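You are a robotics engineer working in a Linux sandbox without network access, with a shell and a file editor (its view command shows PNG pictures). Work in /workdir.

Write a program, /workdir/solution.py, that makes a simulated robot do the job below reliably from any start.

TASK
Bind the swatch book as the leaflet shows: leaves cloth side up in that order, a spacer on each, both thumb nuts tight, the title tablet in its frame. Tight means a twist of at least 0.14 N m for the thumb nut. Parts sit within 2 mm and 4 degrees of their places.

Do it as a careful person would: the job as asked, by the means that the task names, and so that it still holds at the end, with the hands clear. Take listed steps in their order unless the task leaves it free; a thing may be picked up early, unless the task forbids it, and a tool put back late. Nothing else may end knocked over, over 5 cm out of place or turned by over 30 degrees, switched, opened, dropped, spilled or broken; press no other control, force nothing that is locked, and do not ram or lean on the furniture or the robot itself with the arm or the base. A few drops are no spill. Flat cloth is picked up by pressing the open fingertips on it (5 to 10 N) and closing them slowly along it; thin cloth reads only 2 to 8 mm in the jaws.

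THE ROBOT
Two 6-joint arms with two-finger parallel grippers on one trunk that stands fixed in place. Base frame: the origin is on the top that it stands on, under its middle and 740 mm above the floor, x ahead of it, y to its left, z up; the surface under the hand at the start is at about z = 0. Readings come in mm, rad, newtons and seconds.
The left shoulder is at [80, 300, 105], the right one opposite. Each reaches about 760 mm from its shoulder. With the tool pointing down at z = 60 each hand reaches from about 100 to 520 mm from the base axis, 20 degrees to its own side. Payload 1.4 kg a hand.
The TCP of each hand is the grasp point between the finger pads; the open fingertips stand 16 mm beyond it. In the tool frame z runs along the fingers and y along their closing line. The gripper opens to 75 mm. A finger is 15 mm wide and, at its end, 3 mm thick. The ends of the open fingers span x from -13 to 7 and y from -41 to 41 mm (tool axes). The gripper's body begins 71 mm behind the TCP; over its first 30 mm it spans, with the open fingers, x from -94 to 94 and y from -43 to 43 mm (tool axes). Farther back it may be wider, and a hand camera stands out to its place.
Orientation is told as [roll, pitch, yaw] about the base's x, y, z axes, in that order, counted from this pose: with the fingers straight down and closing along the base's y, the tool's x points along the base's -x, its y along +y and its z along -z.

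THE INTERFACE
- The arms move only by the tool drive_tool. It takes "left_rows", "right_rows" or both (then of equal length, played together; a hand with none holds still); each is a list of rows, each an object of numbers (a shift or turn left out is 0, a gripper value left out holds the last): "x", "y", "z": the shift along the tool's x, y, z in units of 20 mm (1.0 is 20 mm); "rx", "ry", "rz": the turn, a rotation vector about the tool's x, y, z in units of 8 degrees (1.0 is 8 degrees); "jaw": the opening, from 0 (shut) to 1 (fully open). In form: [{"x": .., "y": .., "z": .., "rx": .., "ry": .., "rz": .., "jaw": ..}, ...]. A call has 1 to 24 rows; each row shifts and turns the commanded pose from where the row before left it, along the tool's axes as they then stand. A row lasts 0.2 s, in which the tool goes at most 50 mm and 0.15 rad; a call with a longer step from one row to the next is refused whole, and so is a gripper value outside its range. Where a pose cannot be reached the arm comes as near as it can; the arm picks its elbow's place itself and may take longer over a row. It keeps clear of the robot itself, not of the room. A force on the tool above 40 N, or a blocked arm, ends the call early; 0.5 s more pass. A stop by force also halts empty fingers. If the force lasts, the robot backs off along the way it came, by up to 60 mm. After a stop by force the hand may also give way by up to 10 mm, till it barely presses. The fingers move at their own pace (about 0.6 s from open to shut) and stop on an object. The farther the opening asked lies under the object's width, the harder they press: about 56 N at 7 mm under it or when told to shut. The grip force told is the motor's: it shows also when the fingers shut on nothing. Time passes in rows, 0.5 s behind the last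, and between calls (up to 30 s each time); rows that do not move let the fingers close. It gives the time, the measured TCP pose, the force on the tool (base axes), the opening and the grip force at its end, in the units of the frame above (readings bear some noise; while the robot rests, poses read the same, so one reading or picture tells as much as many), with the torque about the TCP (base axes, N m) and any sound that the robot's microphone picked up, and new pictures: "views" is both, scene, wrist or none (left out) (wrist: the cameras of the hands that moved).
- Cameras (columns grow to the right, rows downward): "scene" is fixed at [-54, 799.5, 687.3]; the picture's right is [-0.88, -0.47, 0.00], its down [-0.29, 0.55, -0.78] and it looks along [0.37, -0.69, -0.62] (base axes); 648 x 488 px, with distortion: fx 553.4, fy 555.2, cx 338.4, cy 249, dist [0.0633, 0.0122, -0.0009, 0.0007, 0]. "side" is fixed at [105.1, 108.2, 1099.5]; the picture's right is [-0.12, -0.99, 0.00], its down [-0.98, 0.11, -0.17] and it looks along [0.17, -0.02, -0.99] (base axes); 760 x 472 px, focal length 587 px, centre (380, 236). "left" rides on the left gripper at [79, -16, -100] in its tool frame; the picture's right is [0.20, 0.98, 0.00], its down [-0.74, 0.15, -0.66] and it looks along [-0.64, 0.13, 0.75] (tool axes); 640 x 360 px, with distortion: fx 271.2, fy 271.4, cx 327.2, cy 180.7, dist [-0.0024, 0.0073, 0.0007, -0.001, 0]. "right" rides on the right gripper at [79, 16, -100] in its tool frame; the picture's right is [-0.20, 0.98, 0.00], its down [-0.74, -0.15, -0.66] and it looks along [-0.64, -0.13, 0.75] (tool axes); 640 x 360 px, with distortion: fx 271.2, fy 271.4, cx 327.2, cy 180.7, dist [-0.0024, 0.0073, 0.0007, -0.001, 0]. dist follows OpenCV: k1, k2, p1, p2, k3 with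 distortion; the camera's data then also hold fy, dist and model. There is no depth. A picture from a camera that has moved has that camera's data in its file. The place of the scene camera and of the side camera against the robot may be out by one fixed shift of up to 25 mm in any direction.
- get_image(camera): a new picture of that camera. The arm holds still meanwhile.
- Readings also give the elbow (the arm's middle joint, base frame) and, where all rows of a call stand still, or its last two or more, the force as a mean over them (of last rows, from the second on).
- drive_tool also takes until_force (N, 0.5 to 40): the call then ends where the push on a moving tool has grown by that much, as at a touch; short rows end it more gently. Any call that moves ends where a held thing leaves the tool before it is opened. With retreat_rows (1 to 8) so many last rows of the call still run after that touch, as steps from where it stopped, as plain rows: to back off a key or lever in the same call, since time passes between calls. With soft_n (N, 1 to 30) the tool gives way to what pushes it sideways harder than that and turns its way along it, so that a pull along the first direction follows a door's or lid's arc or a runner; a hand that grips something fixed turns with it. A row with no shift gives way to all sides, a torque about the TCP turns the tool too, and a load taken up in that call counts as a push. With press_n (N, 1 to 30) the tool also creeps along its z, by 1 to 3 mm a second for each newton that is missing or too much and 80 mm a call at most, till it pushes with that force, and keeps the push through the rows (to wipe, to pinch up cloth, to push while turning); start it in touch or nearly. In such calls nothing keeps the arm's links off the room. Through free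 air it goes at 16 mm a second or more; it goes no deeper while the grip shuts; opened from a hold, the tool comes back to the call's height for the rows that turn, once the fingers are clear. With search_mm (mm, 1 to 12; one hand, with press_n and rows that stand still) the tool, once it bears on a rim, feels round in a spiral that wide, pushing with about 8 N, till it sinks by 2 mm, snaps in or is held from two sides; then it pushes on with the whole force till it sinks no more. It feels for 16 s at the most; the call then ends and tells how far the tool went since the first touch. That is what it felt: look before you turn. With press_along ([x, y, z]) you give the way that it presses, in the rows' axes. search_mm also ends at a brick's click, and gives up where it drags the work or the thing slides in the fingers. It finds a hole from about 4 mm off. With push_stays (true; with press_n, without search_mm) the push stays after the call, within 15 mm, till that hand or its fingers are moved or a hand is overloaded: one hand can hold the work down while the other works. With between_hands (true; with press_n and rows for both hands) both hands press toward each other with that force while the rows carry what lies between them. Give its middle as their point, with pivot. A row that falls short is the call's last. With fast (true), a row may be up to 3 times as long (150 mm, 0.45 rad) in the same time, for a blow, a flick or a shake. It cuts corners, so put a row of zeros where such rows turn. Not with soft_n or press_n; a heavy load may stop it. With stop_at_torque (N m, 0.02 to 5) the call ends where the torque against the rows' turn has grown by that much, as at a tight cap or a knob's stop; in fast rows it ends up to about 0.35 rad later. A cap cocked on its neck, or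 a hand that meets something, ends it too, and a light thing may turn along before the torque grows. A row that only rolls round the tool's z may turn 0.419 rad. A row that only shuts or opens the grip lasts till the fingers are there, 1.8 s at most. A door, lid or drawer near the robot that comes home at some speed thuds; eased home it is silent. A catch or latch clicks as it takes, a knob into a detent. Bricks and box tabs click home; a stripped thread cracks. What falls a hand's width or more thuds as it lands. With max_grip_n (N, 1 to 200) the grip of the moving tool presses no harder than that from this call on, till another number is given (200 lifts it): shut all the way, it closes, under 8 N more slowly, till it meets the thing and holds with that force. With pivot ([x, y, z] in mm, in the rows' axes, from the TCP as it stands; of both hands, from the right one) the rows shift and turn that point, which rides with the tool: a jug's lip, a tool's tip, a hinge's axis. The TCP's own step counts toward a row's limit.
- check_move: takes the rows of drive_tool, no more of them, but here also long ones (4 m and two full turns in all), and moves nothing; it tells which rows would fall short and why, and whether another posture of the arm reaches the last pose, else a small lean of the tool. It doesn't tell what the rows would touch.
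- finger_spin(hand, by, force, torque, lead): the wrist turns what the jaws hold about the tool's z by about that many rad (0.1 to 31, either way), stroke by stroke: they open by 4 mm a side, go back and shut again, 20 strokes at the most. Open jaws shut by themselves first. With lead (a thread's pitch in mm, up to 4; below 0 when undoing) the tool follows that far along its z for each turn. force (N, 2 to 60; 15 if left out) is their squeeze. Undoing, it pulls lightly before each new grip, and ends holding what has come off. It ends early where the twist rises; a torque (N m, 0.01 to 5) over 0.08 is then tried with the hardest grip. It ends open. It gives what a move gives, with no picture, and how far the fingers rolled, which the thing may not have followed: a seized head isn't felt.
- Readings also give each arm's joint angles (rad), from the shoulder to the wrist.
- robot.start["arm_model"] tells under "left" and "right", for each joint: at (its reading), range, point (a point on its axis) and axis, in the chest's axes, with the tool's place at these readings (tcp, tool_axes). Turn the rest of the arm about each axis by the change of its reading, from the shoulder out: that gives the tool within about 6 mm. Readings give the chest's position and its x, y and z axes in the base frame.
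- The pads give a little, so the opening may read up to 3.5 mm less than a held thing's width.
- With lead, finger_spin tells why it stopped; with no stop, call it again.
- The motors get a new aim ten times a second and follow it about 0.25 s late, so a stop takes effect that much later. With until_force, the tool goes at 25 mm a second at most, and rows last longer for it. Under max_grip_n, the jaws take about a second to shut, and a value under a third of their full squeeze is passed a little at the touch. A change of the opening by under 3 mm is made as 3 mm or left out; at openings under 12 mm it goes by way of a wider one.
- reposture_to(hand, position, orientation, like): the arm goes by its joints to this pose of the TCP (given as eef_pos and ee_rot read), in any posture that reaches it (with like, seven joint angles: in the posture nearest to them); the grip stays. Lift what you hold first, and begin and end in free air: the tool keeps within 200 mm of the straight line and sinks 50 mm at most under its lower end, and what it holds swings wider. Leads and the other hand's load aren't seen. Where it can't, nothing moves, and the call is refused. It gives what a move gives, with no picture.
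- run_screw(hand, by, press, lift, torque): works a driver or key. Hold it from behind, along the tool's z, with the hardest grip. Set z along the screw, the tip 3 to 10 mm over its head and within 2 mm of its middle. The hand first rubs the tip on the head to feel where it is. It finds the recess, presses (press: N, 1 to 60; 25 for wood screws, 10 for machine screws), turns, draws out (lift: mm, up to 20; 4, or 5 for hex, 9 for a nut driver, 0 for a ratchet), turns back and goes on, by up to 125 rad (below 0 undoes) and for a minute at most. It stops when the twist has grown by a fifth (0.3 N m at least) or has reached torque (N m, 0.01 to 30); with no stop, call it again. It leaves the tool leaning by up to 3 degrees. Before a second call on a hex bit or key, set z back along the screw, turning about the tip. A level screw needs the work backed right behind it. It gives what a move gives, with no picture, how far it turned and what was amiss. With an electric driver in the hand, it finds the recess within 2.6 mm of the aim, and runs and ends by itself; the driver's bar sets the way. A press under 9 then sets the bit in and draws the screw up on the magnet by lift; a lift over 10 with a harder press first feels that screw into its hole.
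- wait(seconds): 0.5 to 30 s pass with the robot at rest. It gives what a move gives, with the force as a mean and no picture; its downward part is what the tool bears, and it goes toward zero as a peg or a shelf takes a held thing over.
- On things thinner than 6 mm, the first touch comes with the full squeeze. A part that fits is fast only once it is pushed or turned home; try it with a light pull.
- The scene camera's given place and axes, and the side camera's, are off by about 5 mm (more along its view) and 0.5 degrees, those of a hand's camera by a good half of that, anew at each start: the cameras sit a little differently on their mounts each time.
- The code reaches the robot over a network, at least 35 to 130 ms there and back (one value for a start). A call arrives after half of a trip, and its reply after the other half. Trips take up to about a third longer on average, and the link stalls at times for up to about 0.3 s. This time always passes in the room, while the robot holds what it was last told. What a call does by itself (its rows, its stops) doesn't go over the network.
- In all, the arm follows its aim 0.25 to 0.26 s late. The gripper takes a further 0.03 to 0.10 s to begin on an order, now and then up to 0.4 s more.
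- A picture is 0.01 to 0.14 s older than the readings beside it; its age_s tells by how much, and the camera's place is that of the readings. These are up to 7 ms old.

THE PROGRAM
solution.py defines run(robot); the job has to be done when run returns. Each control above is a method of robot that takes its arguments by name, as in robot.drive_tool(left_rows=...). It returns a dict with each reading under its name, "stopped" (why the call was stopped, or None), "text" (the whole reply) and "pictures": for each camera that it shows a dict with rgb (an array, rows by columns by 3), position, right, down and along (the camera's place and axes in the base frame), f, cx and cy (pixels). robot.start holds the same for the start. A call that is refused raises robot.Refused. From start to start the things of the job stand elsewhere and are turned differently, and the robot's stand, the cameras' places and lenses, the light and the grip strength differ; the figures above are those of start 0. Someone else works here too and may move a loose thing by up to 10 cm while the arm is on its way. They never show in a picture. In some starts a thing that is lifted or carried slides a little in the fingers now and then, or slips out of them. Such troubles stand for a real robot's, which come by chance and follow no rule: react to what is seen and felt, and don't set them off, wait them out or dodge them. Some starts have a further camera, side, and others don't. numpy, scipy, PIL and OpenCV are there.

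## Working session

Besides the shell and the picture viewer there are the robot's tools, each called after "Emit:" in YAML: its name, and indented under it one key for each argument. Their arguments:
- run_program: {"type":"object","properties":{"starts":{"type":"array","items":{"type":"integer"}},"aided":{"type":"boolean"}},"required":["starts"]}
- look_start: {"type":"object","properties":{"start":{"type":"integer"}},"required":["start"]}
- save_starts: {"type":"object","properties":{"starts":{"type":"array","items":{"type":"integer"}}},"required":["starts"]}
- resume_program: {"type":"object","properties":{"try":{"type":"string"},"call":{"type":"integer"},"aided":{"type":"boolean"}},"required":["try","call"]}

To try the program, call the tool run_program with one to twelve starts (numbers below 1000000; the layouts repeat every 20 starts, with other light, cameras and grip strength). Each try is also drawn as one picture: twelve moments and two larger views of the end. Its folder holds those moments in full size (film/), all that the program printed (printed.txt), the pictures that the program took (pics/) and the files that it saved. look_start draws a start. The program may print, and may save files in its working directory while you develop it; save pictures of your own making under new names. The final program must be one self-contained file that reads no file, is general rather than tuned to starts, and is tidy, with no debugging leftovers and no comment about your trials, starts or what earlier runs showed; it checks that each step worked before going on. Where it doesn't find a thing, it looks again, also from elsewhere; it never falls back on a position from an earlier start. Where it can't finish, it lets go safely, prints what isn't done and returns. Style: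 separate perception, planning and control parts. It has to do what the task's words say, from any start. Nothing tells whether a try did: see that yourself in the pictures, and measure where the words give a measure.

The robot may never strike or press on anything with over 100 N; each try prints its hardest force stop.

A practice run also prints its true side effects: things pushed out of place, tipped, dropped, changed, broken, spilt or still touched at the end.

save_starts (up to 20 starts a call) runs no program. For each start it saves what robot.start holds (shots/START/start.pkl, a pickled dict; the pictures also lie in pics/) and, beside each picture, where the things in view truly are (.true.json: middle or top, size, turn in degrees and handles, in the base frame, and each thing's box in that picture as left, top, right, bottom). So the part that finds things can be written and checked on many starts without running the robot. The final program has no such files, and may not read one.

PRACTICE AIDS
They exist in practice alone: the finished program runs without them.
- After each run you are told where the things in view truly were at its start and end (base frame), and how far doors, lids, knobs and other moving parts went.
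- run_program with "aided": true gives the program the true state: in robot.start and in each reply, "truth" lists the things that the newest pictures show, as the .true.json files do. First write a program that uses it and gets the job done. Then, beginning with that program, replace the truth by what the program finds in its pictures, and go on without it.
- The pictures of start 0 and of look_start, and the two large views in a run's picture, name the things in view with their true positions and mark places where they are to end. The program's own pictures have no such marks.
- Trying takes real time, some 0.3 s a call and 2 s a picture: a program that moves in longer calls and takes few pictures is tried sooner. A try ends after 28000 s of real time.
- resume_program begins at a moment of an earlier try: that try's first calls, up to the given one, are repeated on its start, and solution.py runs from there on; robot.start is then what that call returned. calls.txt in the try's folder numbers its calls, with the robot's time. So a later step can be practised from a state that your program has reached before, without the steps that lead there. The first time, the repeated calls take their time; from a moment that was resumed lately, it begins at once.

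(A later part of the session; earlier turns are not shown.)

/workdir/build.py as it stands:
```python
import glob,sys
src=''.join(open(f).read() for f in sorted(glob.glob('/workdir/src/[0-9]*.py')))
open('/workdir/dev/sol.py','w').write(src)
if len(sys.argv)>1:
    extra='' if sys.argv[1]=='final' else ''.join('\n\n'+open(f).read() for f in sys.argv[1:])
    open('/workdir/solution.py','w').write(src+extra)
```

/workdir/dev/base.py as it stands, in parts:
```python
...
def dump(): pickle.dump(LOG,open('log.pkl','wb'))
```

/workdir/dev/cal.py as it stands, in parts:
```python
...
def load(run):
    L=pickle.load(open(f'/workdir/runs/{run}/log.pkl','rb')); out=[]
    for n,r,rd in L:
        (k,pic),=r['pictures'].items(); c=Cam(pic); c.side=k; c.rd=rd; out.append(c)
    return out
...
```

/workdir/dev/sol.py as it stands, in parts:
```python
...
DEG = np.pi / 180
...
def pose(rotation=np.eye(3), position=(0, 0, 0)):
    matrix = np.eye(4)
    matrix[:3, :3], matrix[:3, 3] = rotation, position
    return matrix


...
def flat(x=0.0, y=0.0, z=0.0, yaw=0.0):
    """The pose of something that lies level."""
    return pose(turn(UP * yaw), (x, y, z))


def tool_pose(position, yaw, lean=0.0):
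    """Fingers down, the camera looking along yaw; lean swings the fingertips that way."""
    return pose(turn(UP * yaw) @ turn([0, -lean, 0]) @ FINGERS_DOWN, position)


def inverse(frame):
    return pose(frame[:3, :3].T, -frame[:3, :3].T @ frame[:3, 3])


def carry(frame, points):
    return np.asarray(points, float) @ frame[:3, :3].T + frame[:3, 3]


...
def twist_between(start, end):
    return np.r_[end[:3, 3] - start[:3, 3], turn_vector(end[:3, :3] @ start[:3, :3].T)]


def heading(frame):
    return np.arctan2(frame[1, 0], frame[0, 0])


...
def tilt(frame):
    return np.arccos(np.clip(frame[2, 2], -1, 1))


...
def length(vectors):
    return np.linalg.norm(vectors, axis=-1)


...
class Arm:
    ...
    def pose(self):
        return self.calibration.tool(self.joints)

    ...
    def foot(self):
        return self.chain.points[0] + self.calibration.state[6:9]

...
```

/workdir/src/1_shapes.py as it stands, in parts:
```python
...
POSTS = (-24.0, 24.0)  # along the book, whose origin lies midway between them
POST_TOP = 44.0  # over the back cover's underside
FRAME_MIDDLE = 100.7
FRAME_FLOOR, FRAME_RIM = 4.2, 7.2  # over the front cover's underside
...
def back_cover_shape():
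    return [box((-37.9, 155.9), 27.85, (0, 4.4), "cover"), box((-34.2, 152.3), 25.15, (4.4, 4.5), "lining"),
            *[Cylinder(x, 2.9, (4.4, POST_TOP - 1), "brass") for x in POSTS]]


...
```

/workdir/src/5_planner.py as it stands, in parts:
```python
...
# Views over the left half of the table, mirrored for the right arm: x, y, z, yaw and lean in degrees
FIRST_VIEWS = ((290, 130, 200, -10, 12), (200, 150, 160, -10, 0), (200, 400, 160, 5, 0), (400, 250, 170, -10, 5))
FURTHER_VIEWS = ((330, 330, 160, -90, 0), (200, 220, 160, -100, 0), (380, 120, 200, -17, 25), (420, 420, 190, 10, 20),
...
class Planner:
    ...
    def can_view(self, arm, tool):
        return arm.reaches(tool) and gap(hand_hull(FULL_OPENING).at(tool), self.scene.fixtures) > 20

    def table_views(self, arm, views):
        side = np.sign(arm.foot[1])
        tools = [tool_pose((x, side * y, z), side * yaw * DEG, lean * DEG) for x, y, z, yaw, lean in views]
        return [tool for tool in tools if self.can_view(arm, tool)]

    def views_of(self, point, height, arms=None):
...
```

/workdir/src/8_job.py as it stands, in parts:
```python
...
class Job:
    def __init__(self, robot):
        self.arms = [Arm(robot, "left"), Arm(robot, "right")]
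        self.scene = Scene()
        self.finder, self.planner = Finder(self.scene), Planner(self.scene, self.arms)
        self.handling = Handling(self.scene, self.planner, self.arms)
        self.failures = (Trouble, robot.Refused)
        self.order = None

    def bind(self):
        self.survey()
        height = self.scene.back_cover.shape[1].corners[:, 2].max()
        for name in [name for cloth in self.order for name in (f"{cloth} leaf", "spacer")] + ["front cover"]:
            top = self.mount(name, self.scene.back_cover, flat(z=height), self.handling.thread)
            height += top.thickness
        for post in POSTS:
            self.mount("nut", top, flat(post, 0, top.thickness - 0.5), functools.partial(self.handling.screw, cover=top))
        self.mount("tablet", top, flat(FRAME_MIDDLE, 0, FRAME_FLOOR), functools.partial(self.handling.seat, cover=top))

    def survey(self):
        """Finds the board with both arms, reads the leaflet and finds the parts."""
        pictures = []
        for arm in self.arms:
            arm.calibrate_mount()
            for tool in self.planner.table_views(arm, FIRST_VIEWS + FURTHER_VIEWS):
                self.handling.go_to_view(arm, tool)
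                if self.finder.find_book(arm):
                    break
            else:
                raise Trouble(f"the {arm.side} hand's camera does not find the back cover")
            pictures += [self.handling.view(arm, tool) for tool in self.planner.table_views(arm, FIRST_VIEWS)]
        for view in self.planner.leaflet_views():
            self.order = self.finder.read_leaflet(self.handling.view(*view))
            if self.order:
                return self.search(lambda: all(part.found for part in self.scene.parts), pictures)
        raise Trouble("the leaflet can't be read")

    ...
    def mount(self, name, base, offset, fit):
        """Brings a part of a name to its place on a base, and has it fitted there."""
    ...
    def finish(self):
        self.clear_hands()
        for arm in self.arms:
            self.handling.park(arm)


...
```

```bash
cd /workdir && python - <<'EOF'
import re
s=open('src/5_planner.py').read()
s=s.replace('''        side = np.sign(arm.foot[1])
        tools = [tool_pose((x, side * y, z), side * yaw * DEG, lean * DEG) for x, y, z, yaw, lean in views]
        return [tool for tool in tools if self.can_view(arm, tool)]
''','''        side, tools = np.sign(arm.foot[1]), []
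        for x, y, z, yaw, lean in views:
            options = [tool_pose((x, side * y, z - drop), side * yaw * DEG, lean * DEG) for drop in (0, 20, 40, 60)]
            tools += [tool for tool in options if self.can_view(arm, tool)][:1]
        return tools
''')
s=s.replace('FIRST_VIEWS = ((290, 130, 200, -10, 12), (200, 150, 160, -10, 0), (200, 400, 160, 5, 0), (400, 250, 170, -10, 5))',
 'FIRST_VIEWS = ((290, 130, 200, -10, 14), (200, 150, 160, -10, 2), (200, 400, 160, 5, 3), (400, 250, 170, -10, 9))')
open('src/5_planner.py','w').write(s)
EOF
cat > dev/logproxy.py <<'EOF'
import pickle as _pk, time as _time, traceback as _tb, sys as _sys
np.set_printoptions(precision=2,suppress=True,linewidth=250)
_LOG=dict(n=0,k=-1,data=[],job=None)
class Proxy:
    def __init__(s,robot,n=0): s._r=robot; s.start=robot.start; _LOG['n']=n; s.Refused=robot.Refused; _LOG['truth']=robot.start.get('truth');_LOG['t']=robot.start['t']
    def __getattr__(s,k):
        f=getattr(s._r,k)
        def call(**kw):
            _LOG['n']+=1; r=f(**kw);_LOG['t']=r.get('t',_LOG['t'])
            if r.get('stopped') and 'stop_at_torque' not in kw: print('   STOPPED',_LOG['n'],k,r['stopped'])
            if 'sound' in r.get('text',''): print('   SOUND',_LOG['n'],[l for l in r['text'].split('\n') if 'sound' in l])
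            if r.get('truth'): _LOG['truth']=r['truth']
            if k=='get_image': _LOG['k']+=1
            return r
        return call
def tw(a,b): return twist_between(a,b)*[1,1,1,57.3,57.3,57.3]
def pz(p): return np.r_[p[:3,3],Rotation.from_matrix(p[:3,:3]).as_euler('xyz',degrees=True)].round(1)
def _things():
    T=_LOG.get('truth') or []
    return T.get('things',T) if isinstance(T,dict) else T
def _world():
    for t in _things():
        if t['name']=='binding board': _LOG['by']=t['centre'][1]
    b=_LOG['job'].scene.board
    return flat(330,_LOG['by']+57,0,-90*DEG)@inverse(b.pose) if 'by' in _LOG and b else None
def truth_of(body):
    W=_world()
    if W is None: return ''
    mid=carry(W,body.centre)
    T=[t for t in _things() if body.name.split()[0] in t['name'] and 'centre' in t]
    if not T: return 'no truth'
    t=min(T,key=lambda t:length(np.array(t['centre'])-mid));return 'ERR %s yaw %.1f/%s tilt %.1f/%s'%((mid-t['centre']).round(1),heading(W@body.pose)/DEG,t['yaw'],tilt(body.pose)/DEG,t['tilt'])
def _wrap(cls,name,after):
    f=getattr(cls,name)
    def g(self,*a,**k): return after(f,self,*a,**k)
    setattr(cls,name,g)
def _note(sc,arm,pic):
    _LOG['data'].append(dict(n=_LOG['n'],k=_LOG['k'],side=arm.side,pose=pic.pose,mount=arm.mount,opening=arm.opening,bodies=[(b.name,b.pose,b.held) for b in sc.bodies],leaflet=sc.leaflet and sc.leaflet.pose))
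def _look(f,self,arm,*a,**k):
    before=arm.pose;g=arm.grip;was=[p for p in self.parts if p.found];t=_time.process_time();pic=f(self,arm,*a,**k);t=_time.process_time()-t
    fit=pic.fit;n=sum(fit.count.values());sup=sum(fit.count[b]*fit.support[b] for b in fit.count)/max(n,1)
    print('  look',_LOG['n'],arm.side[0],pz(arm.pose)[:3].round(),'innov',tw(before,arm.pose).round(1),'n%d %.2f'%(n,sup),'t%.1f'%t,'F',arm.reply.get(arm.side+'_contact_force'),*['GONE '+p.name for p in was if not p.found])
    if arm.load: print('      load %.2f'%arm.load.support,pz(arm.load.pose),'dgrip',tw(g,arm.grip).round(1),'slide %.1f'%arm.load.slide if arm.load.kind=='nut' else '',truth_of(arm.load))
    _note(self,arm,pic);return pic
_wrap(Scene,'look',_look)
def _measure(f,self,pic,body,*a,**k):
    b=body.pose;r=f(self,pic,body,*a,**k);print('      measure',body.name,'%.2f'%body.support,pz(body.pose),'d',tw(b,body.pose).round(1),truth_of(body));return r
_wrap(Scene,'measure',_measure)
def _enter(f,self,part,place):
    f(self,part,place);print('    FOUND',part.name,pz(part.pose),getattr(_LOG['job'].finder,'note',''),truth_of(part))
_wrap(Scene,'enter',_enter)
def _find(f,self,pics):
    t=_time.process_time();h=f(self,pics);print('  find_parts',len(pics),'t%.1f'%(_time.process_time()-t),'missing',[p.name for p in self.scene.parts if not p.found],'hints',[(round(float(s),2),n,p.round().tolist()) for s,n,p in h[:5]]);return h
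_wrap(Finder,'find_parts',_find)
def _book(f,self,arm):
    r=f(self,arm);print('  find_book',_LOG['n'],arm.side,r,pz(self.scene.board.pose) if r else '');return r
_wrap(Finder,'find_book',_book)
def _leaflet(f,self,pic):
    r=f(self,pic);print('  leaflet',r,np.array(self.leaflet_score),pz(self.scene.leaflet.pose) if r else '');return r
_wrap(Finder,'read_leaflet',_leaflet)
def _jaws(f,self,*a,**k):
    r=f(self,*a,**k)
    if a[0]==0: print('      jaws',_LOG['n'],self.opening,self.reply[self.side+'_grasp_force'])
    return r
_wrap(Arm,'set_jaws',_jaws)
def _home(f,self,target,*a,**k):
    n=_LOG['n'];f(self,target,*a,**k);print('      home_in',_LOG['n'],'tries',_LOG['n']-n,tw(target,self.pose))
_wrap(Arm,'home_in',_home)
def _roll(f,self,angle,*a,**k):
    j=self.joints[5];r=f(self,angle,*a,**k)
    if angle>0: print('      roll',_LOG['n'],'%.2f'%angle,'%.2f->%.2f'%(j,self.joints[5]),r,pz(self.pose)[:3],'F',self.reply[self.side+'_contact_force'],'T',self.reply[self.side+'_ft_torque'][2])
    return r
_wrap(Arm,'roll',_roll)
def _twist(f,self):
    r=f(self);print('      twist %.3f'%r);return r
_wrap(Arm,'twist',_twist)
for _n in ('pick','put_down','thread','screw','seat'):
    def _step(f,self,arm,*a,_n=_n,**k):
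        part=arm.load or a[0]
        print(_LOG['n'],'==',_n,arm.side,part.name,'t',_LOG['t'],pz(part.pose) if _n=='pick' else pz(a[0]),('tool '+str(pz(part.pose@inverse(a[1])))) if _n=='pick' else '');return f(self,arm,*a,**k)
    _wrap(Handling,_n,_step)
def _insert(f,self,arm,base,rim,depth,is_in):
    def logged(place):
        r=is_in(place);print('      IS_IN',r,pz(place));return r
    return f(self,arm,base,rim,depth,logged)
_wrap(Handling,'insert',_insert)
def save_state():
    job=_LOG['job'];keep=[(a.robot,a.reply) for a in job.arms],job.failures,job.finder.__dict__.pop('fits',None),job.finder.__dict__.pop('trials',None)
    for a in job.arms: a.robot=None;a.reply={k:v for k,v in a.reply.items() if k not in('pictures',)}
    job.failures=None
    _pk.dump((_LOG['n'],_LOG.get('by'),job),open('state_%04d.pkl'%_LOG['n'],'wb'))
    for a,(r,p) in zip(job.arms,keep[0]): a.robot=r;a.reply=p
    job.failures=keep[1]
    _pk.dump(_LOG['data'],open('data.pkl','wb'))
def _next(f,self,name):
    save_state();print(_LOG['n'],'#### next',name,'t',_LOG['t'],'cpu %.0f'%_time.process_time());return f(self,name)
_wrap(Job,'next_part',_next)
def _init(f,self,*a):
    _LOG['job']=self;f(self,*a)
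_wrap(Job,'__init__',_init)
import types as _ty
_m=_sys.modules['sol']=_ty.ModuleType('sol')
for _k,_v in list(globals().items()):
    if isinstance(_v,type) and _v.__module__==__name__: _v.__module__='sol';setattr(_m,_k,_v)
def resume(robot,path):
    n,by,job=_pk.load(open(path,'rb'));robot=Proxy(robot,n);_LOG['job']=job
    if by is not None: _LOG['by']=by
    for a in job.arms: a.robot=robot
    job.failures=(Trouble,robot.Refused)
    return job
_run=run
def run(robot):
    import io,contextlib
    out=open('log.txt','w',buffering=1)
    with contextlib.redirect_stdout(out):
        try:
            if 'STATE' in globals():
                job=resume(robot,STATE);job.work()
            else: _run(Proxy(robot))
        except Exception: _tb.print_exc(file=out)
        finally: _pk.dump(_LOG['data'],open('data.pkl','wb'))
        print('END',_LOG['n'],'t',_LOG['t'],'cpu %.0f'%_time.process_time())
    L=open('log.txt').read().split('\n')
    print('\n'.join([l[:110] for l in L if l.startswith(('Trying','While','Not done','END','Traceback')) or 'Error' in l][-8:]))
EOF
grep -n "ERR\|truth" -c dev/logproxy.py; cat runs/018_start0/printed.txt | head -30; head -c 600 runs/018_start0/calls.txt
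```

```text
9
467 == pick left tablet t 580.1
  look 471 left tool [455.2 170.1  72.9] innov [ 0.1  -0.43 -0.16  0.15  0.31  0.01] n 1468 sup 0.88 t0.8 F [-1.2, -0.1, -0.3]
      measure tablet sup 1.00 [455.4 170.5  14.    0.    0.  -89.9] d [ 0.36  0.49 -0.    0.   -0.    0.07] mid [455.4 170.5  16.5] TRUE [455.0, 170.0, 17.0] yaw -90.0 tilt 0
  look 473 left tool [455.4 170.7  46.3] innov [0.3  0.38 0.12 0.06 0.1  0.09] n 1436 sup 0.90 t0.8 F [-2.4, 1.2, 0.0]
      measure tablet sup 1.00 [455.5 170.5  14.    0.    0.  -89.7] d [ 0.12 -0.02 -0.01  0.   -0.    0.23] mid [455.5 170.5  16.5] TRUE [455.0, 170.0, 17.0] yaw -90.0 tilt 0
      jaws 476 21.0 33.0
  look 478 left tool [454.  171.1  45.2] innov [ 0.22 -0.1  -0.24  0.15  0.1   0.02] n 1341 sup 0.90 t0.8 F [0.0, -0.3, -1.1]
      load tablet sup 1.00 [453.5 170.9  28.6  -0.6   0.3 -89.3] dgrip [-1.   -0.12 -0.26 -0.1  -0.04 -0.34] mid [453.5 170.9  31.1] TRUE [453.0, 170.0, 31.0] yaw -89.0 tilt 1
  look 481 left tool [330.6  47.6  87.3] innov [ 0.09  0.21 -0.35  0.22  0.03 -0.11] n 409 sup 0.89 t0.4 F [3.9, -4.4, 1.7]
      load tablet sup 1.00 [330.5  47.5  70.6   0.3   0.4 -90.1] dgrip [-0.03  0.    0.14 -0.1   0.03  0.  ] mid [330.5  47.4  73.1] TRUE [330.0, 47.0, 73.0] yaw -90.0 tilt 0
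      measure front cover sup 0.88 [329.3 147.7  38.   -0.   -0.  -90.1] d [-0.11  0.43  0.04 -0.    0.01  0.12] mid [329.2  88.7  41.6] TRUE [329.0, 89.0, 41.0] yaw -90.0 tilt 0
  look 486 left tool [330.3  46.1  66.1] innov [-0.24 -0.27 -0.19  0.01  0.11 -0.07] n 424 sup 0.90 t0.4 F [4.2, -5.5, 1.7]
      load tablet sup 1.00 [330.   45.8  49.4  -0.2  -0.  -90.1] dgrip [-0.03  0.09 -0.04 -0.08 -0.14 -0.1 ] mid [330.   45.8  51.9] TRUE [330.0, 45.0, 52.0] yaw -90.0 tilt 0
      measure front cover sup 0.89 [329.3 147.9  37.9  -0.    0.1 -90.1] d [ 0.04  0.16 -0.18  0.08  0.01  0.03] mid [329.3  88.9  41.4] TRUE [329.0, 89.0, 41.0] yaw -90.0 tilt 0
cover truth [([329.0, 89.0, 41.0], -90.0, 0)] rim [329.2  47.2  44.9  -0.    0.1 -90.1]
    near 489 t 606.1 j6 -0.775 tool [ 331.    48.4   62.7 -179.6   -0.1   89.8] F [0.6, -0.4, 0.0] T [-0.01, 0.04, 0.01] w 21.0 33.1 None
    search 490 t 623.9 j6 -0.769 tool [331.4  47.4  59.5 178.3   0.5  89.6] F [-0.9, 0.7, 7.3] T [-0.11, 0.0, 0.01] w 21.0 32.5 None
["left joints allow a turn about the tool's z of: [1.222, -2.967]", 'the left tool went since the first touch: [0.9, -0.2, -1.0]']
  look 491 left tool [332.1  47.8  59.9] innov [ 0.73  0.48  0.38  0.15 -0.1   0.1 ] n 444 sup 0.91 t0.5 F [-0.9, 0.7, 7.3]
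      load tablet sup 1.00 [333.   47.6  43.4   2.5  -0.3 -90. ] dgrip [-0.03  0.06 -0.07 -0.11  0.07  0.03] mid [332.9  47.6  45.9] TRUE [333.0, 48.0, 46.0] yaw -90.0 tilt 2
[([330.0, 89.0, 40.0], -90.0, 0)]
  look 494 left tool [332.8  48.1  80.9] innov [ 0.71  0.34 -0.31  0.03  0.08  0.08] n 491 sup 0.84 t0.5 F [-1.0, 2.3, -0.7]
      measure front cover sup 0.76 [329.1 147.8  37.8  -0.    0.2 -90.9] d [-0.24 -0.06 -0.07  0.07  0.01 -0.82] mid [328.2  88.8  41.2] TRUE [328.0, 89.0, 41.0] yaw -91.0 tilt 0
      measure tablet sup 1.00 [331.1  47.   42.7   4.6  -0.5 -90. ] d [ 3.5  -0.17  0.96 -0.65 -4.65  0.95] mid [330.9  47.   45.2] TRUE [331.0, 47.0, 45.0] yaw -90.0 tilt 9
  look 496 left tool [327.9  45.3  96. ] innov [-0.82  0.1  -0.07  0.04  0.14 -0.2 ] n 745 sup 0.78 t0.7 F [0.8, -1.2, 1.7]
      measure front cover sup 0.75 [329.2 147.9  37.6  -0.    0.3 -90.9] d [ 0.06  0.11 -0.17  0.12 -0.   -0.03] mid [328.2  88.9  40.9] TRUE [328.0, 89.0, 41.0] yaw -91.0 tilt 0
      measure tablet sup 0.66 [330.9  47.2  43.7   8.3  -0.5 -90. ] d [ 3.29  0.01  2.35 -0.82 -8.31  0.93] mid [330.5  47.3  46.2] TRUE [331.0, 47.0, 45.0] yaw -90.0 tilt 9
  look 498 left tool [331.4  49.   98.8] innov [-0.23  0.49  0.32  0.4  -0.43  0.05] n 499 sup 0.79 t0.5 F [-0.5, 0.7, -0.8]
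      measure front cover sup 0.70 [329.4 147.5  37.3   0.    0.3 -91.4] d [ 0.27 -0.48 -0.3   0.05 -0.03 -0.48] mid [328.   88.5  40.6] TRUE [328.0, 89.0, 41.0] yaw -91.0 tilt 0
      measure tablet sup 0.95 [329.9  46.2  40.9   6.8  -1.6 -89.2] d [ 2.88 -0.6  -0.06 -2.   -6.77  2.25] mid [329.6  46.2  43.4] TRUE [331.0, 47.0, 45.0] yaw -90.0 tilt 9
1 1.1 s drive_tool
2 1.2 s get_image
3 2.4 s drive_tool
4 2.5 s get_image
5 4.8 s drive_tool
6 6.4 s drive_tool
7 6.5 s get_image
8 9.1 s drive_tool
9 9.2 s get_image
10 12.3 s drive_tool
11 12.4 s get_image
12 13.9 s drive_tool
13 14.0 s get_image
14 15.5 s drive_tool
15 15.6 s get_image
16 17.0 s drive_tool
17 19.4 s drive_tool
18 19.5 s get_image
19 22.9 s drive_tool
20 23.0 s get_image
21 26.7 s drive_tool
22 26.8 s get_image
23 30.8 s drive_tool
24 33.0 s drive_tool
25 33.8 s drive_tool
26 34.8 s drive_tool
27 34.9 s get_image
28 36.5 s drive_tool
29 36.6 s get_image
30 38.2 s drive_tool
```

```bash
cd /workdir && python - <<'EOF'
s=open('src/8_job.py').read()
old=s[s.index("    def bind(self):"):s.index("    def survey(self):")]
new='''    def work(self):
        try:
            if not self.order:
                self.survey()
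            self.bind()
        except self.failures as failure:
            loose = [part.name for part in self.scene.parts if not part.fitted]
            print(f"Not done: {failure}. Still to be fitted: {', '.join(loose) or 'nothing'}.")
        self.finish()

    def bind(self):
        names = [name for cloth in self.order for name in (f"{cloth} leaf", "spacer")] + ["front cover"]
        for name in names[len(self.pile):]:
            height = BACK_COVER_TOP + sum(part.thickness for part in self.pile)
            self.pile.append(self.mount(name, self.scene.back_cover, flat(z=height), self.handling.thread))
        top = self.pile[-1]
        for post in POSTS[sum(part.fitted for part in self.scene.parts if part.kind == "nut"):]:
            self.mount("nut", top, flat(post, 0, top.thickness - 0.5), functools.partial(self.handling.screw, cover=top))
        self.mount("tablet", top, flat(FRAME_MIDDLE, 0, FRAME_FLOOR), functools.partial(self.handling.seat, cover=top))

'''
s=s.replace(old,new).replace("        self.order = None\n","        self.order, self.pile = None, []\n")
s=s[:s.index("def run(robot):")]+'''def run(robot):
    Job(robot).work()
'''
open('src/8_job.py','w').write(s)
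s=open('src/1_shapes.py').read()
s=s.replace("POST_TOP = 44.0  # over the back cover's underside\n","BACK_COVER_TOP, POST_TOP = 4.5, 44.0  # over the back cover's underside\n")
s=s.replace('(4.4, 4.5), "lining"','(4.4, BACK_COVER_TOP), "lining"')
open('src/1_shapes.py','w').write(s)
EOF
python build.py dev/logproxy.py && python -c "import solution"
```

```text
(no output)
```

Emit:
run_program:
  starts: [0,1]
  aided: true

```text
start 0: the program ran to its end; ended at 811 s after 484 calls; force stops 0; side effects: none; picture: runs/021_start0/film.png
truly, at the start (base frame, mm): red swatch leaf middle [410.0, -215.0, 17.0], turned 0.0 degrees; card spacer middle [255.0, 470.0, 16.0], turned -90.0 degrees; yellow swatch leaf middle [410.0, 305.0, 17.0], turned 0.0 degrees; card spacer middle [255.0, 360.0, 16.0], turned -90.0 degrees; green swatch leaf middle [410.0, -305.0, 17.0], turned 0.0 degrees; card spacer middle [255.0, 250.0, 16.0], turned -90.0 degrees; blue swatch leaf middle [410.0, 485.0, 17.0], turned 0.0 degrees; card spacer middle [255.0, -180.0, 16.0], turned -90.0 degrees; purple swatch leaf middle [410.0, 395.0, 17.0], turned 0.0 degrees; card spacer middle [255.0, -290.0, 16.0], turned -90.0 degrees; front cover middle [412.0, -125.0, 18.0], turned 0.0 degrees; title tablet middle [455.0, 170.0, 17.0], turned -90.0 degrees; thumb nut middle [472.0, 90.0, 13.0], turned 7.0 degrees; thumb nut middle [391.0, 118.0, 13.0], turned 172.0 degrees; binding board middle [370.0, 90.0, 7.0], turned -90.0 degrees; back cover middle [330.0, 88.0, 28.0], turned -90.0 degrees
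truly, at the end (base frame, mm): red swatch leaf middle [330.0, 91.0, 13.0], turned -90.0 degrees; card spacer middle [330.0, 148.0, 25.0], turned 90.0 degrees; yellow swatch leaf middle [330.0, 91.0, 18.0], turned -90.0 degrees; card spacer middle [330.0, 148.0, 19.0], turned 90.0 degrees; green swatch leaf middle [331.0, 91.0, 23.0], turned -90.0 degrees; card spacer middle [331.0, 148.0, 14.0], turned 90.0 degrees; blue swatch leaf middle [330.0, 91.0, 29.0], turned -90.0 degrees; card spacer middle [330.0, 148.0, 30.0], turned -90.0 degrees; purple swatch leaf middle [331.0, 91.0, 34.0], turned -89.0 degrees; card spacer middle [330.0, 148.0, 36.0], turned 90.0 degrees; front cover middle [412.0, -125.0, 18.0], turned 0.0 degrees; title tablet middle [455.0, 170.0, 17.0], turned -90.0 degrees; thumb nut middle [472.0, 90.0, 13.0], turned 7.0 degrees; thumb nut middle [391.0, 118.0, 13.0], turned 172.0 degrees; back cover middle [330.0, 89.0, 28.0], turned -90.0 degrees; binding board middle [370.0, 90.0, 7.0], turned -90.0 degrees
Trying again: no grip on the spacer is within reach.
Trying again: no grip on the spacer is within reach.
Trying again: no grip on the spacer is within reach.
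Trying again: no grip on the spacer is within reach.
Trying again: no grip on the spacer is within reach.
Trying again: no grip on the spacer is within reach.
Not done: the spacer could not be fitted. Still to be fitted: front cover, spacer, tablet, nut, nut.
END 484 t 810.7 cpu 145

start 1: the program ran to its end; ended at 1299 s after 846 calls; force stops 0; side effects: none; picture: runs/021_start1/film.png
truly, at the start (base frame, mm): red swatch leaf middle [410.0, -315.0, 17.0], turned 0.0 degrees; card spacer middle [255.0, 370.0, 16.0], turned -90.0 degrees; yellow swatch leaf middle [410.0, 205.0, 17.0], turned 0.0 degrees; card spacer middle [255.0, 260.0, 16.0], turned -90.0 degrees; green swatch leaf middle [410.0, -405.0, 17.0], turned 0.0 degrees; card spacer middle [255.0, 150.0, 16.0], turned -90.0 degrees; blue swatch leaf middle [410.0, 385.0, 17.0], turned 0.0 degrees; card spacer middle [255.0, -280.0, 16.0], turned -90.0 degrees; purple swatch leaf middle [410.0, 295.0, 17.0], turned 0.0 degrees; card spacer middle [255.0, -390.0, 16.0], turned -90.0 degrees; front cover middle [412.0, -225.0, 18.0], turned 0.0 degrees; title tablet middle [455.0, 70.0, 17.0], turned -90.0 degrees; thumb nut middle [405.0, 113.0, 13.0], turned 116.0 degrees; thumb nut middle [220.0, -100.0, 13.0], turned -71.0 degrees; binding board middle [370.0, -10.0, 7.0], turned -90.0 degrees; back cover middle [330.0, -12.0, 28.0], turned -90.0 degrees
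truly, at the end (base frame, mm): red swatch leaf middle [330.0, -10.0, 13.0], turned -90.0 degrees; card spacer middle [330.0, 47.0, 19.0], turned 90.0 degrees; yellow swatch leaf middle [331.0, -10.0, 18.0], turned -90.0 degrees; card spacer middle [330.0, 47.0, 14.0], turned 90.0 degrees; green swatch leaf middle [330.0, -10.0, 24.0], turned -90.0 degrees; card spacer middle [330.0, 47.0, 25.0], turned -90.0 degrees; blue swatch leaf middle [330.0, -10.0, 29.0], turned -90.0 degrees; card spacer middle [330.0, 47.0, 30.0], turned 90.0 degrees; purple swatch leaf middle [330.0, -10.0, 35.0], turned -90.0 degrees; card spacer middle [330.0, 47.0, 36.0], turned 89.0 degrees; front cover middle [329.0, -12.0, 41.0], turned -91.0 degrees; title tablet middle [329.0, -54.0, 44.0], turned -90.0 degrees; thumb nut middle [330.0, 71.0, 49.0], turned 43.0 degrees; thumb nut middle [330.0, 23.0, 49.0], turned -147.0 degrees; back cover middle [330.0, -12.0, 28.0], turned -90.0 degrees; binding board middle [370.0, -10.0, 7.0], turned -90.0 degrees
Trying again: the yellow leaf slipped out of the fingers.
END 846 t 1299.1 cpu 88
```

```bash
cd /workdir && grep -n "####\|==\|Trying\|FOUND\|find_\|leaflet\|GONE\|STOPPED\|SOUND\|IS_IN" runs/021_start0/log.txt | cut -c1-220 | head -120
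```

```text
1:  find_book 7 left True [337.2 149.8   0.    0.    0.  -90.6]
6:  find_book 22 right True [337.2 149.8   0.    0.    0.  -90.6]
12:  leaflet ['red', 'yellow', 'green', 'blue', 'purple'] [0.8  0.25] [555.3  26.5   8.6   0.   30.   -0.6]
13:    FOUND red leaf [ 356.2 -212.4   14.     0.     0.    -0.7] ([np.float64(0.97), np.float64(0.94), np.float64(0.92)], 4, np.float64(0.94), 0) ERR [-0.2 -0.  -0.2] yaw -0.1/0.0 tilt 0.0/0
14:    FOUND yellow leaf [361.6 307.4  14.    0.    0.   -0.9] ([np.float64(0.94), np.float64(0.8)], 2, np.float64(0.87), 0) ERR [-0.3 -0.4 -0.2] yaw -0.3/0.0 tilt 0.0/0
15:    FOUND green leaf [ 355.3 -302.5   14.     0.     0.    -0.5] ([np.float64(0.96), np.float64(0.94)], 2, np.float64(0.95), 0) ERR [-0.2  0.1 -0.2] yaw 0.1/0.0 tilt 0.0/0
16:    FOUND blue leaf [363.9 487.5  14.    0.    0.   -0.7] ([np.float64(0.97), np.float64(0.76)], 2, np.float64(0.87), 0) ERR [ 0.2 -0.  -0.2] yaw -0.1/0.0 tilt 0.0/0
17:    FOUND purple leaf [362.9 397.8  14.    0.    0.   -0.8] ([np.float64(0.98), np.float64(0.97), np.float64(0.91)], 4, np.float64(0.95), 0) ERR [ 0.1  0.1 -0.2] yaw -0.2/0.0 tilt 0.0/0
18:    FOUND front cover [ 357.3 -122.8   14.     0.     0.    -0.7] ([np.float64(0.77), np.float64(0.7), np.float64(0.67)], 5, np.float64(0.71), 0) ERR [-0.1 -0.4 -0.4] yaw -0.1/0.0 tilt 0.0/0
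19:    FOUND spacer [264.2 363.8  14.    0.    0.   89.5] ([np.float64(0.96), np.float64(0.67)], 2, np.float64(0.81), 0) ERR [-0.3  0.3 -0.5] yaw 90.1/-90.0 tilt 0.0/0
20:    FOUND spacer [263.  253.6  14.    0.    0.   89.6] ([np.float64(0.9), np.float64(0.71)], 2, np.float64(0.81), 0) ERR [-0.3  0.1 -0.5] yaw 90.2/-90.0 tilt 0.0/0
21:    FOUND spacer [ 258.5 -176.    14.     0.     0.    89. ] ([np.float64(1.0), np.float64(0.57)], 2, np.float64(0.79), 0) ERR [-0.3  0.4 -0.5] yaw 89.6/-90.0 tilt 0.0/0
22:    FOUND spacer [ 257.4 -285.9   14.     0.     0.    89.7] ([np.float64(0.97), np.float64(0.85)], 2, np.float64(0.91), 0) ERR [-0.2  0.5 -0.5] yaw 90.3/-90.0 tilt 0.0/0
23:    FOUND tablet [462.2 171.3  14.    0.    0.  -90.5] ([np.float64(1.0), np.float64(0.88), np.float64(0.82)], 4, np.float64(0.9), 0) ERR [-0.3 -0.2 -0.5] yaw -89.9/-90.0 tilt 0.0/0
24:  find_parts 8 t9.9 missing ['spacer', 'nut', 'nut'] hints [(0.79, 'spacer', [268.0, 476.0, 12.0]), (0.67, 'nut', [479.0, 91.0, 13.0]), (0.65, 'nut', [398.0, 120.0, 13.0]), (0.55, 'nut', [478.0, 91.0, 13.0]), (0.55, '
28:    FOUND spacer [265.9 472.9  14.    0.    0.   89.6] ([np.float64(0.89), np.float64(0.84), np.float64(0.79)], 4, np.float64(0.84), 0) ERR [ 0.4 -0.6 -0.5] yaw 90.2/-90.0 tilt 0.0/0
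29:  find_parts 11 t4.0 missing ['nut', 'nut'] hints [(0.67, 'nut', [479.0, 91.0, 13.0]), (0.65, 'nut', [398.0, 120.0, 13.0]), (0.55, 'nut', [478.0, 91.0, 13.0]), (0.55, 'nut', [398.0, 120.0, 13.0]), (0.54, 'nut', [478.0
33:    FOUND nut [397.7 119.9   6.5   0.   -0.   -0. ] ([np.float64(0.86), np.float64(0.83)], 2, np.float64(0.81), 0) ERR [-0.2 -0.3  0.5] yaw 0.6/172.0 tilt 0.0/0
34:    FOUND nut [478.5  90.4   5.9   0.   -0.   -0. ] ([np.float64(0.9), np.float64(0.85)], 3, np.float64(0.91), 0) ERR [-0.1 -0.9 -0.1] yaw 0.6/7.0 tilt 0.0/0
35:  find_parts 14 t13.6 missing [] hints []
36:46 #### next red leaf t 86.8 cpu 33
37:46 == pick right red leaf t 86.8 [ 356.2 -212.4   14.     0.     0.    -0.7] tool [ 386.2 -212.7   27.   180.     0.   179.3]
45:58 == put_down right red leaf t 119.1 [232.8  57.2   6.    0.    0.  -60.6] 
50:69 #### next red leaf t 134.4 cpu 38
51:69 == pick left red leaf t 134.4 [231.6  57.8   6.    0.    0.  -60.1] tool [234.   53.4  22.  180.   -0.  119.9]
59:84 == thread left red leaf t 157.3 [337.2 149.8  10.5   0.    0.  -90.6] 
67:      IS_IN True [-0.4  0.5 -5.8 -0.1 -0.1 -0.1]
71:101 #### next spacer t 181.8 cpu 41
72:101 == pick left spacer t 181.8 [263.  253.6  14.    0.    0.   89.6] tool [ 263.   253.6   27.  -180.     0.   -90.4]
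80:115 == thread left spacer t 201.7 [337.2 150.2  13.   -0.   -0.  -90.4] 
88:      IS_IN True [-0.5  0.5 -5.3 -0.1 -0.  -0.2]
92:133 #### next yellow leaf t 230.9 cpu 43
93:133 == pick left yellow leaf t 230.9 [361.6 307.4  14.    0.    0.   -0.9] tool [366.6 307.3  27.  180.    0.  179.1]
101:144 == thread left yellow leaf t 243.7 [337.2 150.6  16.   -0.   -0.  -90.4] 
109:      IS_IN True [-0.5  0.4 -7.6 -0.1  0.4 -0.1]
113:160 #### next spacer t 265.5 cpu 46
114:160 == pick left spacer t 265.5 [264.2 363.8  14.    0.    0.   89.5] tool [ 264.2  363.8   27.  -180.     0.   -90.5]
122:174 == thread left spacer t 283.8 [337.3 150.8  18.5   0.   -0.  -90.4] 
130:      IS_IN True [ 0.3 -0.5 -6.9 -0.3 -0.2  0.2]
134:193 #### next green leaf t 313.2 cpu 49
135:193 == pick right green leaf t 313.2 [ 355.3 -302.5   14.     0.     0.    -0.5] tool [ 475.3 -303.5   27.  -180.     0.   179.5]
143:210 == put_down right green leaf t 340.2 [241.9  61.3   6.    0.    0.  -70.6] 
148:220 #### next green leaf t 354.8 cpu 54
149:220 == pick left green leaf t 354.8 [240.6  62.    6.   -0.   -0.  -70.3] tool [ 242.2   57.3   22.  -180.     0.   109.7]
157:235 == thread left green leaf t 377.7 [336.9 150.7  21.5   0.   -0.  -90.3] 
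165:      IS_IN True [-0.1  0.6 -5.2  0.2 -0.1 -0.1]
169:253 #### next spacer t 403.3 cpu 58
170:253 == pick left spacer t 403.3 [265.9 472.9  14.    0.    0.   89.6] tool [265.9 472.9  27.  180.    0.  -90.4]
178:268 == thread left spacer t 421.7 [336.9 150.7  24.    0.   -0.  -90.3] 
186:      IS_IN True [-0.1  0.3 -5.9  0.2 -0.1 -0. ]
190:287 #### next blue leaf t 450.3 cpu 60
191:287 == pick left blue leaf t 450.3 [363.9 487.5  14.    0.    0.   -0.7] tool [368.9 487.5  27.  180.    0.  179.3]
199:300 == thread left blue leaf t 465.6 [336.9 150.7  27.    0.   -0.  -90.3] 
207:      IS_IN True [-0.2 -0.4 -6.4 -0.  -0.1 -0.4]
211:315 #### next spacer t 485.2 cpu 64
212:315 == pick left spacer t 485.2 [ 258.5 -176.    14.     0.     0.    89. ] tool [ 258.5 -174.7   28.4  180.    22.    89. ]
220:328 == thread left spacer t 500.2 [336.9 150.5  29.5  -0.    0.   89.6] 
228:      IS_IN True [ 1.7  0.7 -7.3 -0.1  1.  -0.4]
232:344 #### next purple leaf t 522.9 cpu 67
233:344 == pick left purple leaf t 522.9 [362.9 397.8  14.    0.    0.   -0.8] tool [367.9 397.8  27.  180.    0.  179.2]
241:355 == thread left purple leaf t 537.6 [337.1 150.3  32.5   0.   -0.  -90.4] 
249:      IS_IN True [-0.7  0.7 -7.  -0.   0.  -0.3]
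253:373 #### next spacer t 563.4 cpu 70
254:373 == pick right spacer t 563.4 [ 257.4 -285.9   14.     0.     0.    89.7] tool [ 257.4 -285.9   27.   180.     0.    89.7]
262:387 == put_down right spacer t 586.0 [ 230.8    7.9    6.     0.     0.  -150.6] 
267:396 #### next spacer t 597.5 cpu 72
268:396 == pick left spacer t 597.5 [ 231.6    8.6    6.     0.     0.  -150.5] tool [231.6   8.6  22.  180.   -0.   29.5]
276:411 == thread left spacer t 622.7 [337.1 150.5  35.    0.   -0.  -90.5] 
284:      IS_IN True [-0.   0.7 -6.5 -0.1 -0.  -0. ]
287:Trying again: the spacer hangs on the posts.
288:427 #### next spacer t 645.2 cpu 75
292:  find_parts 3 t0.9 missing ['spacer'] hints [(0.18, 'spacer', [585.0, 204.0, 6.0]), (0.16, 'spacer', [584.0, 162.0, 6.0]), (0.12, 'spacer', [583.0, 147.0, 6.0]), (0.11, 'spacer', [596.0, 118.0, 6.0])]
294:  find_parts 4 t0.9 missing ['spacer'] hints [(0.16, 'spacer', [584.0, 162.0, 6.0]), (0.12, 'spacer', [583.0, 147.0, 6.0]), (0.11, 'spacer', [605.0, 132.0, 6.0]), (0.11, 'spacer', [595.0, 117.0, 6.0]), (0.1, 'spacer'
296:  find_parts 5 t1.1 missing ['spacer'] hints [(0.16, 'spacer', [584.0, 163.0, 6.0]), (0.12, 'spacer', [583.0, 147.0, 6.0]), (0.1, 'spacer', [606.0, 120.0, 6.0]), (0.1, 'spacer', [583.0, 204.0, 6.0])]
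298:  find_parts 6 t1.2 missing ['spacer'] hints [(0.16, 'spacer', [584.0, 162.0, 6.0]), (0.12, 'spacer', [582.0, 143.0, 6.0]), (0.11, 'spacer', [605.0, 132.0, 6.0]), (0.11, 'spacer', [596.0, 118.0, 6.0]), (0.1, 'spacer'
300:  find_parts 7 t1.3 missing ['spacer'] hints [(0.17, 'spacer', [584.0, 162.0, 6.0]), (0.14, 'spacer', [582.0, 145.0, 6.0]), (0.11, 'spacer', [605.0, 132.0, 6.0]), (0.1, 'spacer', [583.0, 204.0, 6.0])]
302:  find_parts 8 t1.6 missing ['spacer'] hints [(0.16, 'spacer', [584.0, 162.0, 6.0]), (0.12, 'spacer', [582.0, 146.0, 6.0]), (0.11, 'spacer', [605.0, 132.0, 6.0]), (0.1, 'spacer', [583.0, 204.0, 6.0])]
304:  find_parts 9 t1.7 missing ['spacer'] hints [(0.16, 'spacer', [584.0, 162.0, 6.0]), (0.12, 'spacer', [583.0, 147.0, 6.0]), (0.11, 'spacer', [605.0, 132.0, 6.0]), (0.11, 'spacer', [596.0, 118.0, 6.0]), (0.1, 'spacer'
306:  find_parts 10 t2.1 missing ['spacer'] hints [(0.17, 'spacer', [584.0, 162.0, 6.0]), (0.14, 'spacer', [582.0, 144.0, 6.0]), (0.11, 'spacer', [600.0, 131.0, 6.0]), (0.11, 'spacer', [596.0, 118.0, 6.0]), (0.1, 'spacer
308:  find_parts 11 t2.4 missing ['spacer'] hints [(0.17, 'spacer', [584.0, 163.0, 6.0]), (0.14, 'spacer', [582.0, 147.0, 6.0]), (0.11, 'spacer', [605.0, 132.0, 6.0]), (0.11, 'spacer', [600.0, 131.0, 6.0]), (0.11, 'space
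310:  find_parts 12 t2.4 missing ['spacer'] hints [(0.16, 'spacer', [584.0, 163.0, 6.0]), (0.12, 'spacer', [583.0, 146.0, 6.0]), (0.12, 'spacer', [596.0, 118.0, 6.0]), (0.11, 'spacer', [600.0, 131.0, 6.0]), (0.1, 'spacer
312:  find_parts 13 t2.6 missing ['spacer'] hints [(0.16, 'spacer', [584.0, 163.0, 6.0]), (0.14, 'spacer', [582.0, 146.0, 6.0]), (0.11, 'spacer', [600.0, 131.0, 6.0]), (0.11, 'spacer', [596.0, 118.0, 6.0]), (0.1, 'spacer
314:  find_parts 14 t2.7 missing ['spacer'] hints [(0.16, 'spacer', [584.0, 163.0, 6.0]), (0.12, 'spacer', [583.0, 147.0, 6.0]), (0.11, 'spacer', [605.0, 132.0, 6.0]), (0.11, 'spacer', [600.0, 131.0, 6.0]), (0.11, 'space
316:  find_parts 15 t3.0 missing ['spacer'] hints [(0.12, 'spacer', [582.0, 146.0, 6.0]), (0.11, 'spacer', [605.0, 132.0, 6.0]), (0.11, 'spacer', [600.0, 131.0, 6.0]), (0.11, 'spacer', [596.0, 118.0, 6.0]), (0.1, 'spacer
318:  find_parts 16 t3.1 missing ['spacer'] hints [(0.16, 'spacer', [584.0, 164.0, 6.0]), (0.12, 'spacer', [583.0, 147.0, 6.0]), (0.11, 'spacer', [600.0, 131.0, 6.0]), (0.1, 'spacer', [583.0, 204.0, 6.0])]
320:  find_parts 17 t3.4 missing ['spacer'] hints [(0.16, 'spacer', [584.0, 163.0, 6.0]), (0.12, 'spacer', [582.0, 147.0, 6.0]), (0.11, 'spacer', [605.0, 132.0, 6.0]), (0.1, 'spacer', [583.0, 204.0, 6.0])]
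322:  find_parts 18 t3.6 missing ['spacer'] hints [(0.16, 'spacer', [584.0, 162.0, 6.0]), (0.12, 'spacer', [583.0, 147.0, 6.0]), (0.11, 'spacer', [600.0, 131.0, 6.0]), (0.1, 'spacer', [583.0, 204.0, 6.0])]
324:  find_parts 19 t3.7 missing ['spacer'] hints [(0.17, 'spacer', [584.0, 163.0, 6.0]), (0.12, 'spacer', [582.0, 147.0, 6.0]), (0.11, 'spacer', [605.0, 132.0, 6.0]), (0.11, 'spacer', [596.0, 118.0, 6.0]), (0.1, 'spacer
326:  find_parts 20 t3.9 missing ['spacer'] hints [(0.18, 'spacer', [584.0, 162.0, 6.0]), (0.12, 'spacer', [582.0, 143.0, 6.0]), (0.11, 'spacer', [604.0, 132.0, 6.0]), (0.11, 'spacer', [600.0, 131.0, 6.0]), (0.11, 'space
328:  find_parts 21 t4.1 missing ['spacer'] hints [(0.16, 'spacer', [584.0, 163.0, 6.0]), (0.14, 'spacer', [582.0, 146.0, 6.0]), (0.13, 'spacer', [584.0, 179.0, 6.0]), (0.11, 'spacer', [605.0, 132.0, 6.0]), (0.11, 'space
330:  find_parts 22 t5.2 missing ['spacer'] hints [(0.17, 'spacer', [584.0, 162.0, 6.0]), (0.12, 'spacer', [582.0, 147.0, 6.0]), (0.11, 'spacer', [605.0, 132.0, 6.0]), (0.11, 'spacer', [600.0, 131.0, 6.0]), (0.1, 'spacer
332:  find_parts 23 t5.5 missing ['spacer'] hints [(0.16, 'spacer', [584.0, 163.0, 6.0]), (0.12, 'spacer', [582.0, 144.0, 6.0]), (0.11, 'spacer', [605.0, 132.0, 6.0]), (0.11, 'spacer', [600.0, 131.0, 6.0]), (0.11, 'space
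336:    FOUND spacer [588.4 142.4  -1.5   2.5   1.   88.5] ([np.float64(0.78), np.float64(0.76)], 3, np.float64(0.72), 3) ERR [250.4  -5.7 -13.9] yaw 89.1/90.0 tilt 2.7/0
337:  find_parts 26 t6.6 missing [] hints []
338:Trying again: no grip on the spacer is within reach.
339:483 #### next spacer t 799.3 cpu 144
340:Trying again: no grip on the spacer is within reach.
341:483 #### next spacer t 799.3 cpu 144
342:Trying again: no grip on the spacer is within reach.
343:483 #### next spacer t 799.3 cpu 144
344:Trying again: no grip on the spacer is within reach.
345:483 #### next spacer t 799.3 cpu 144
346:Trying again: no grip on the spacer is within reach.
347:483 #### next spacer t 799.3 cpu 145
348:Trying again: no grip on the spacer is within reach.
349:483 #### next spacer t 799.3 cpu 145
350:Trying again: no grip on the spacer is within reach.
351:483 #### next spacer t 799.3 cpu 145
352:Trying again: no grip on the spacer is within reach.
```

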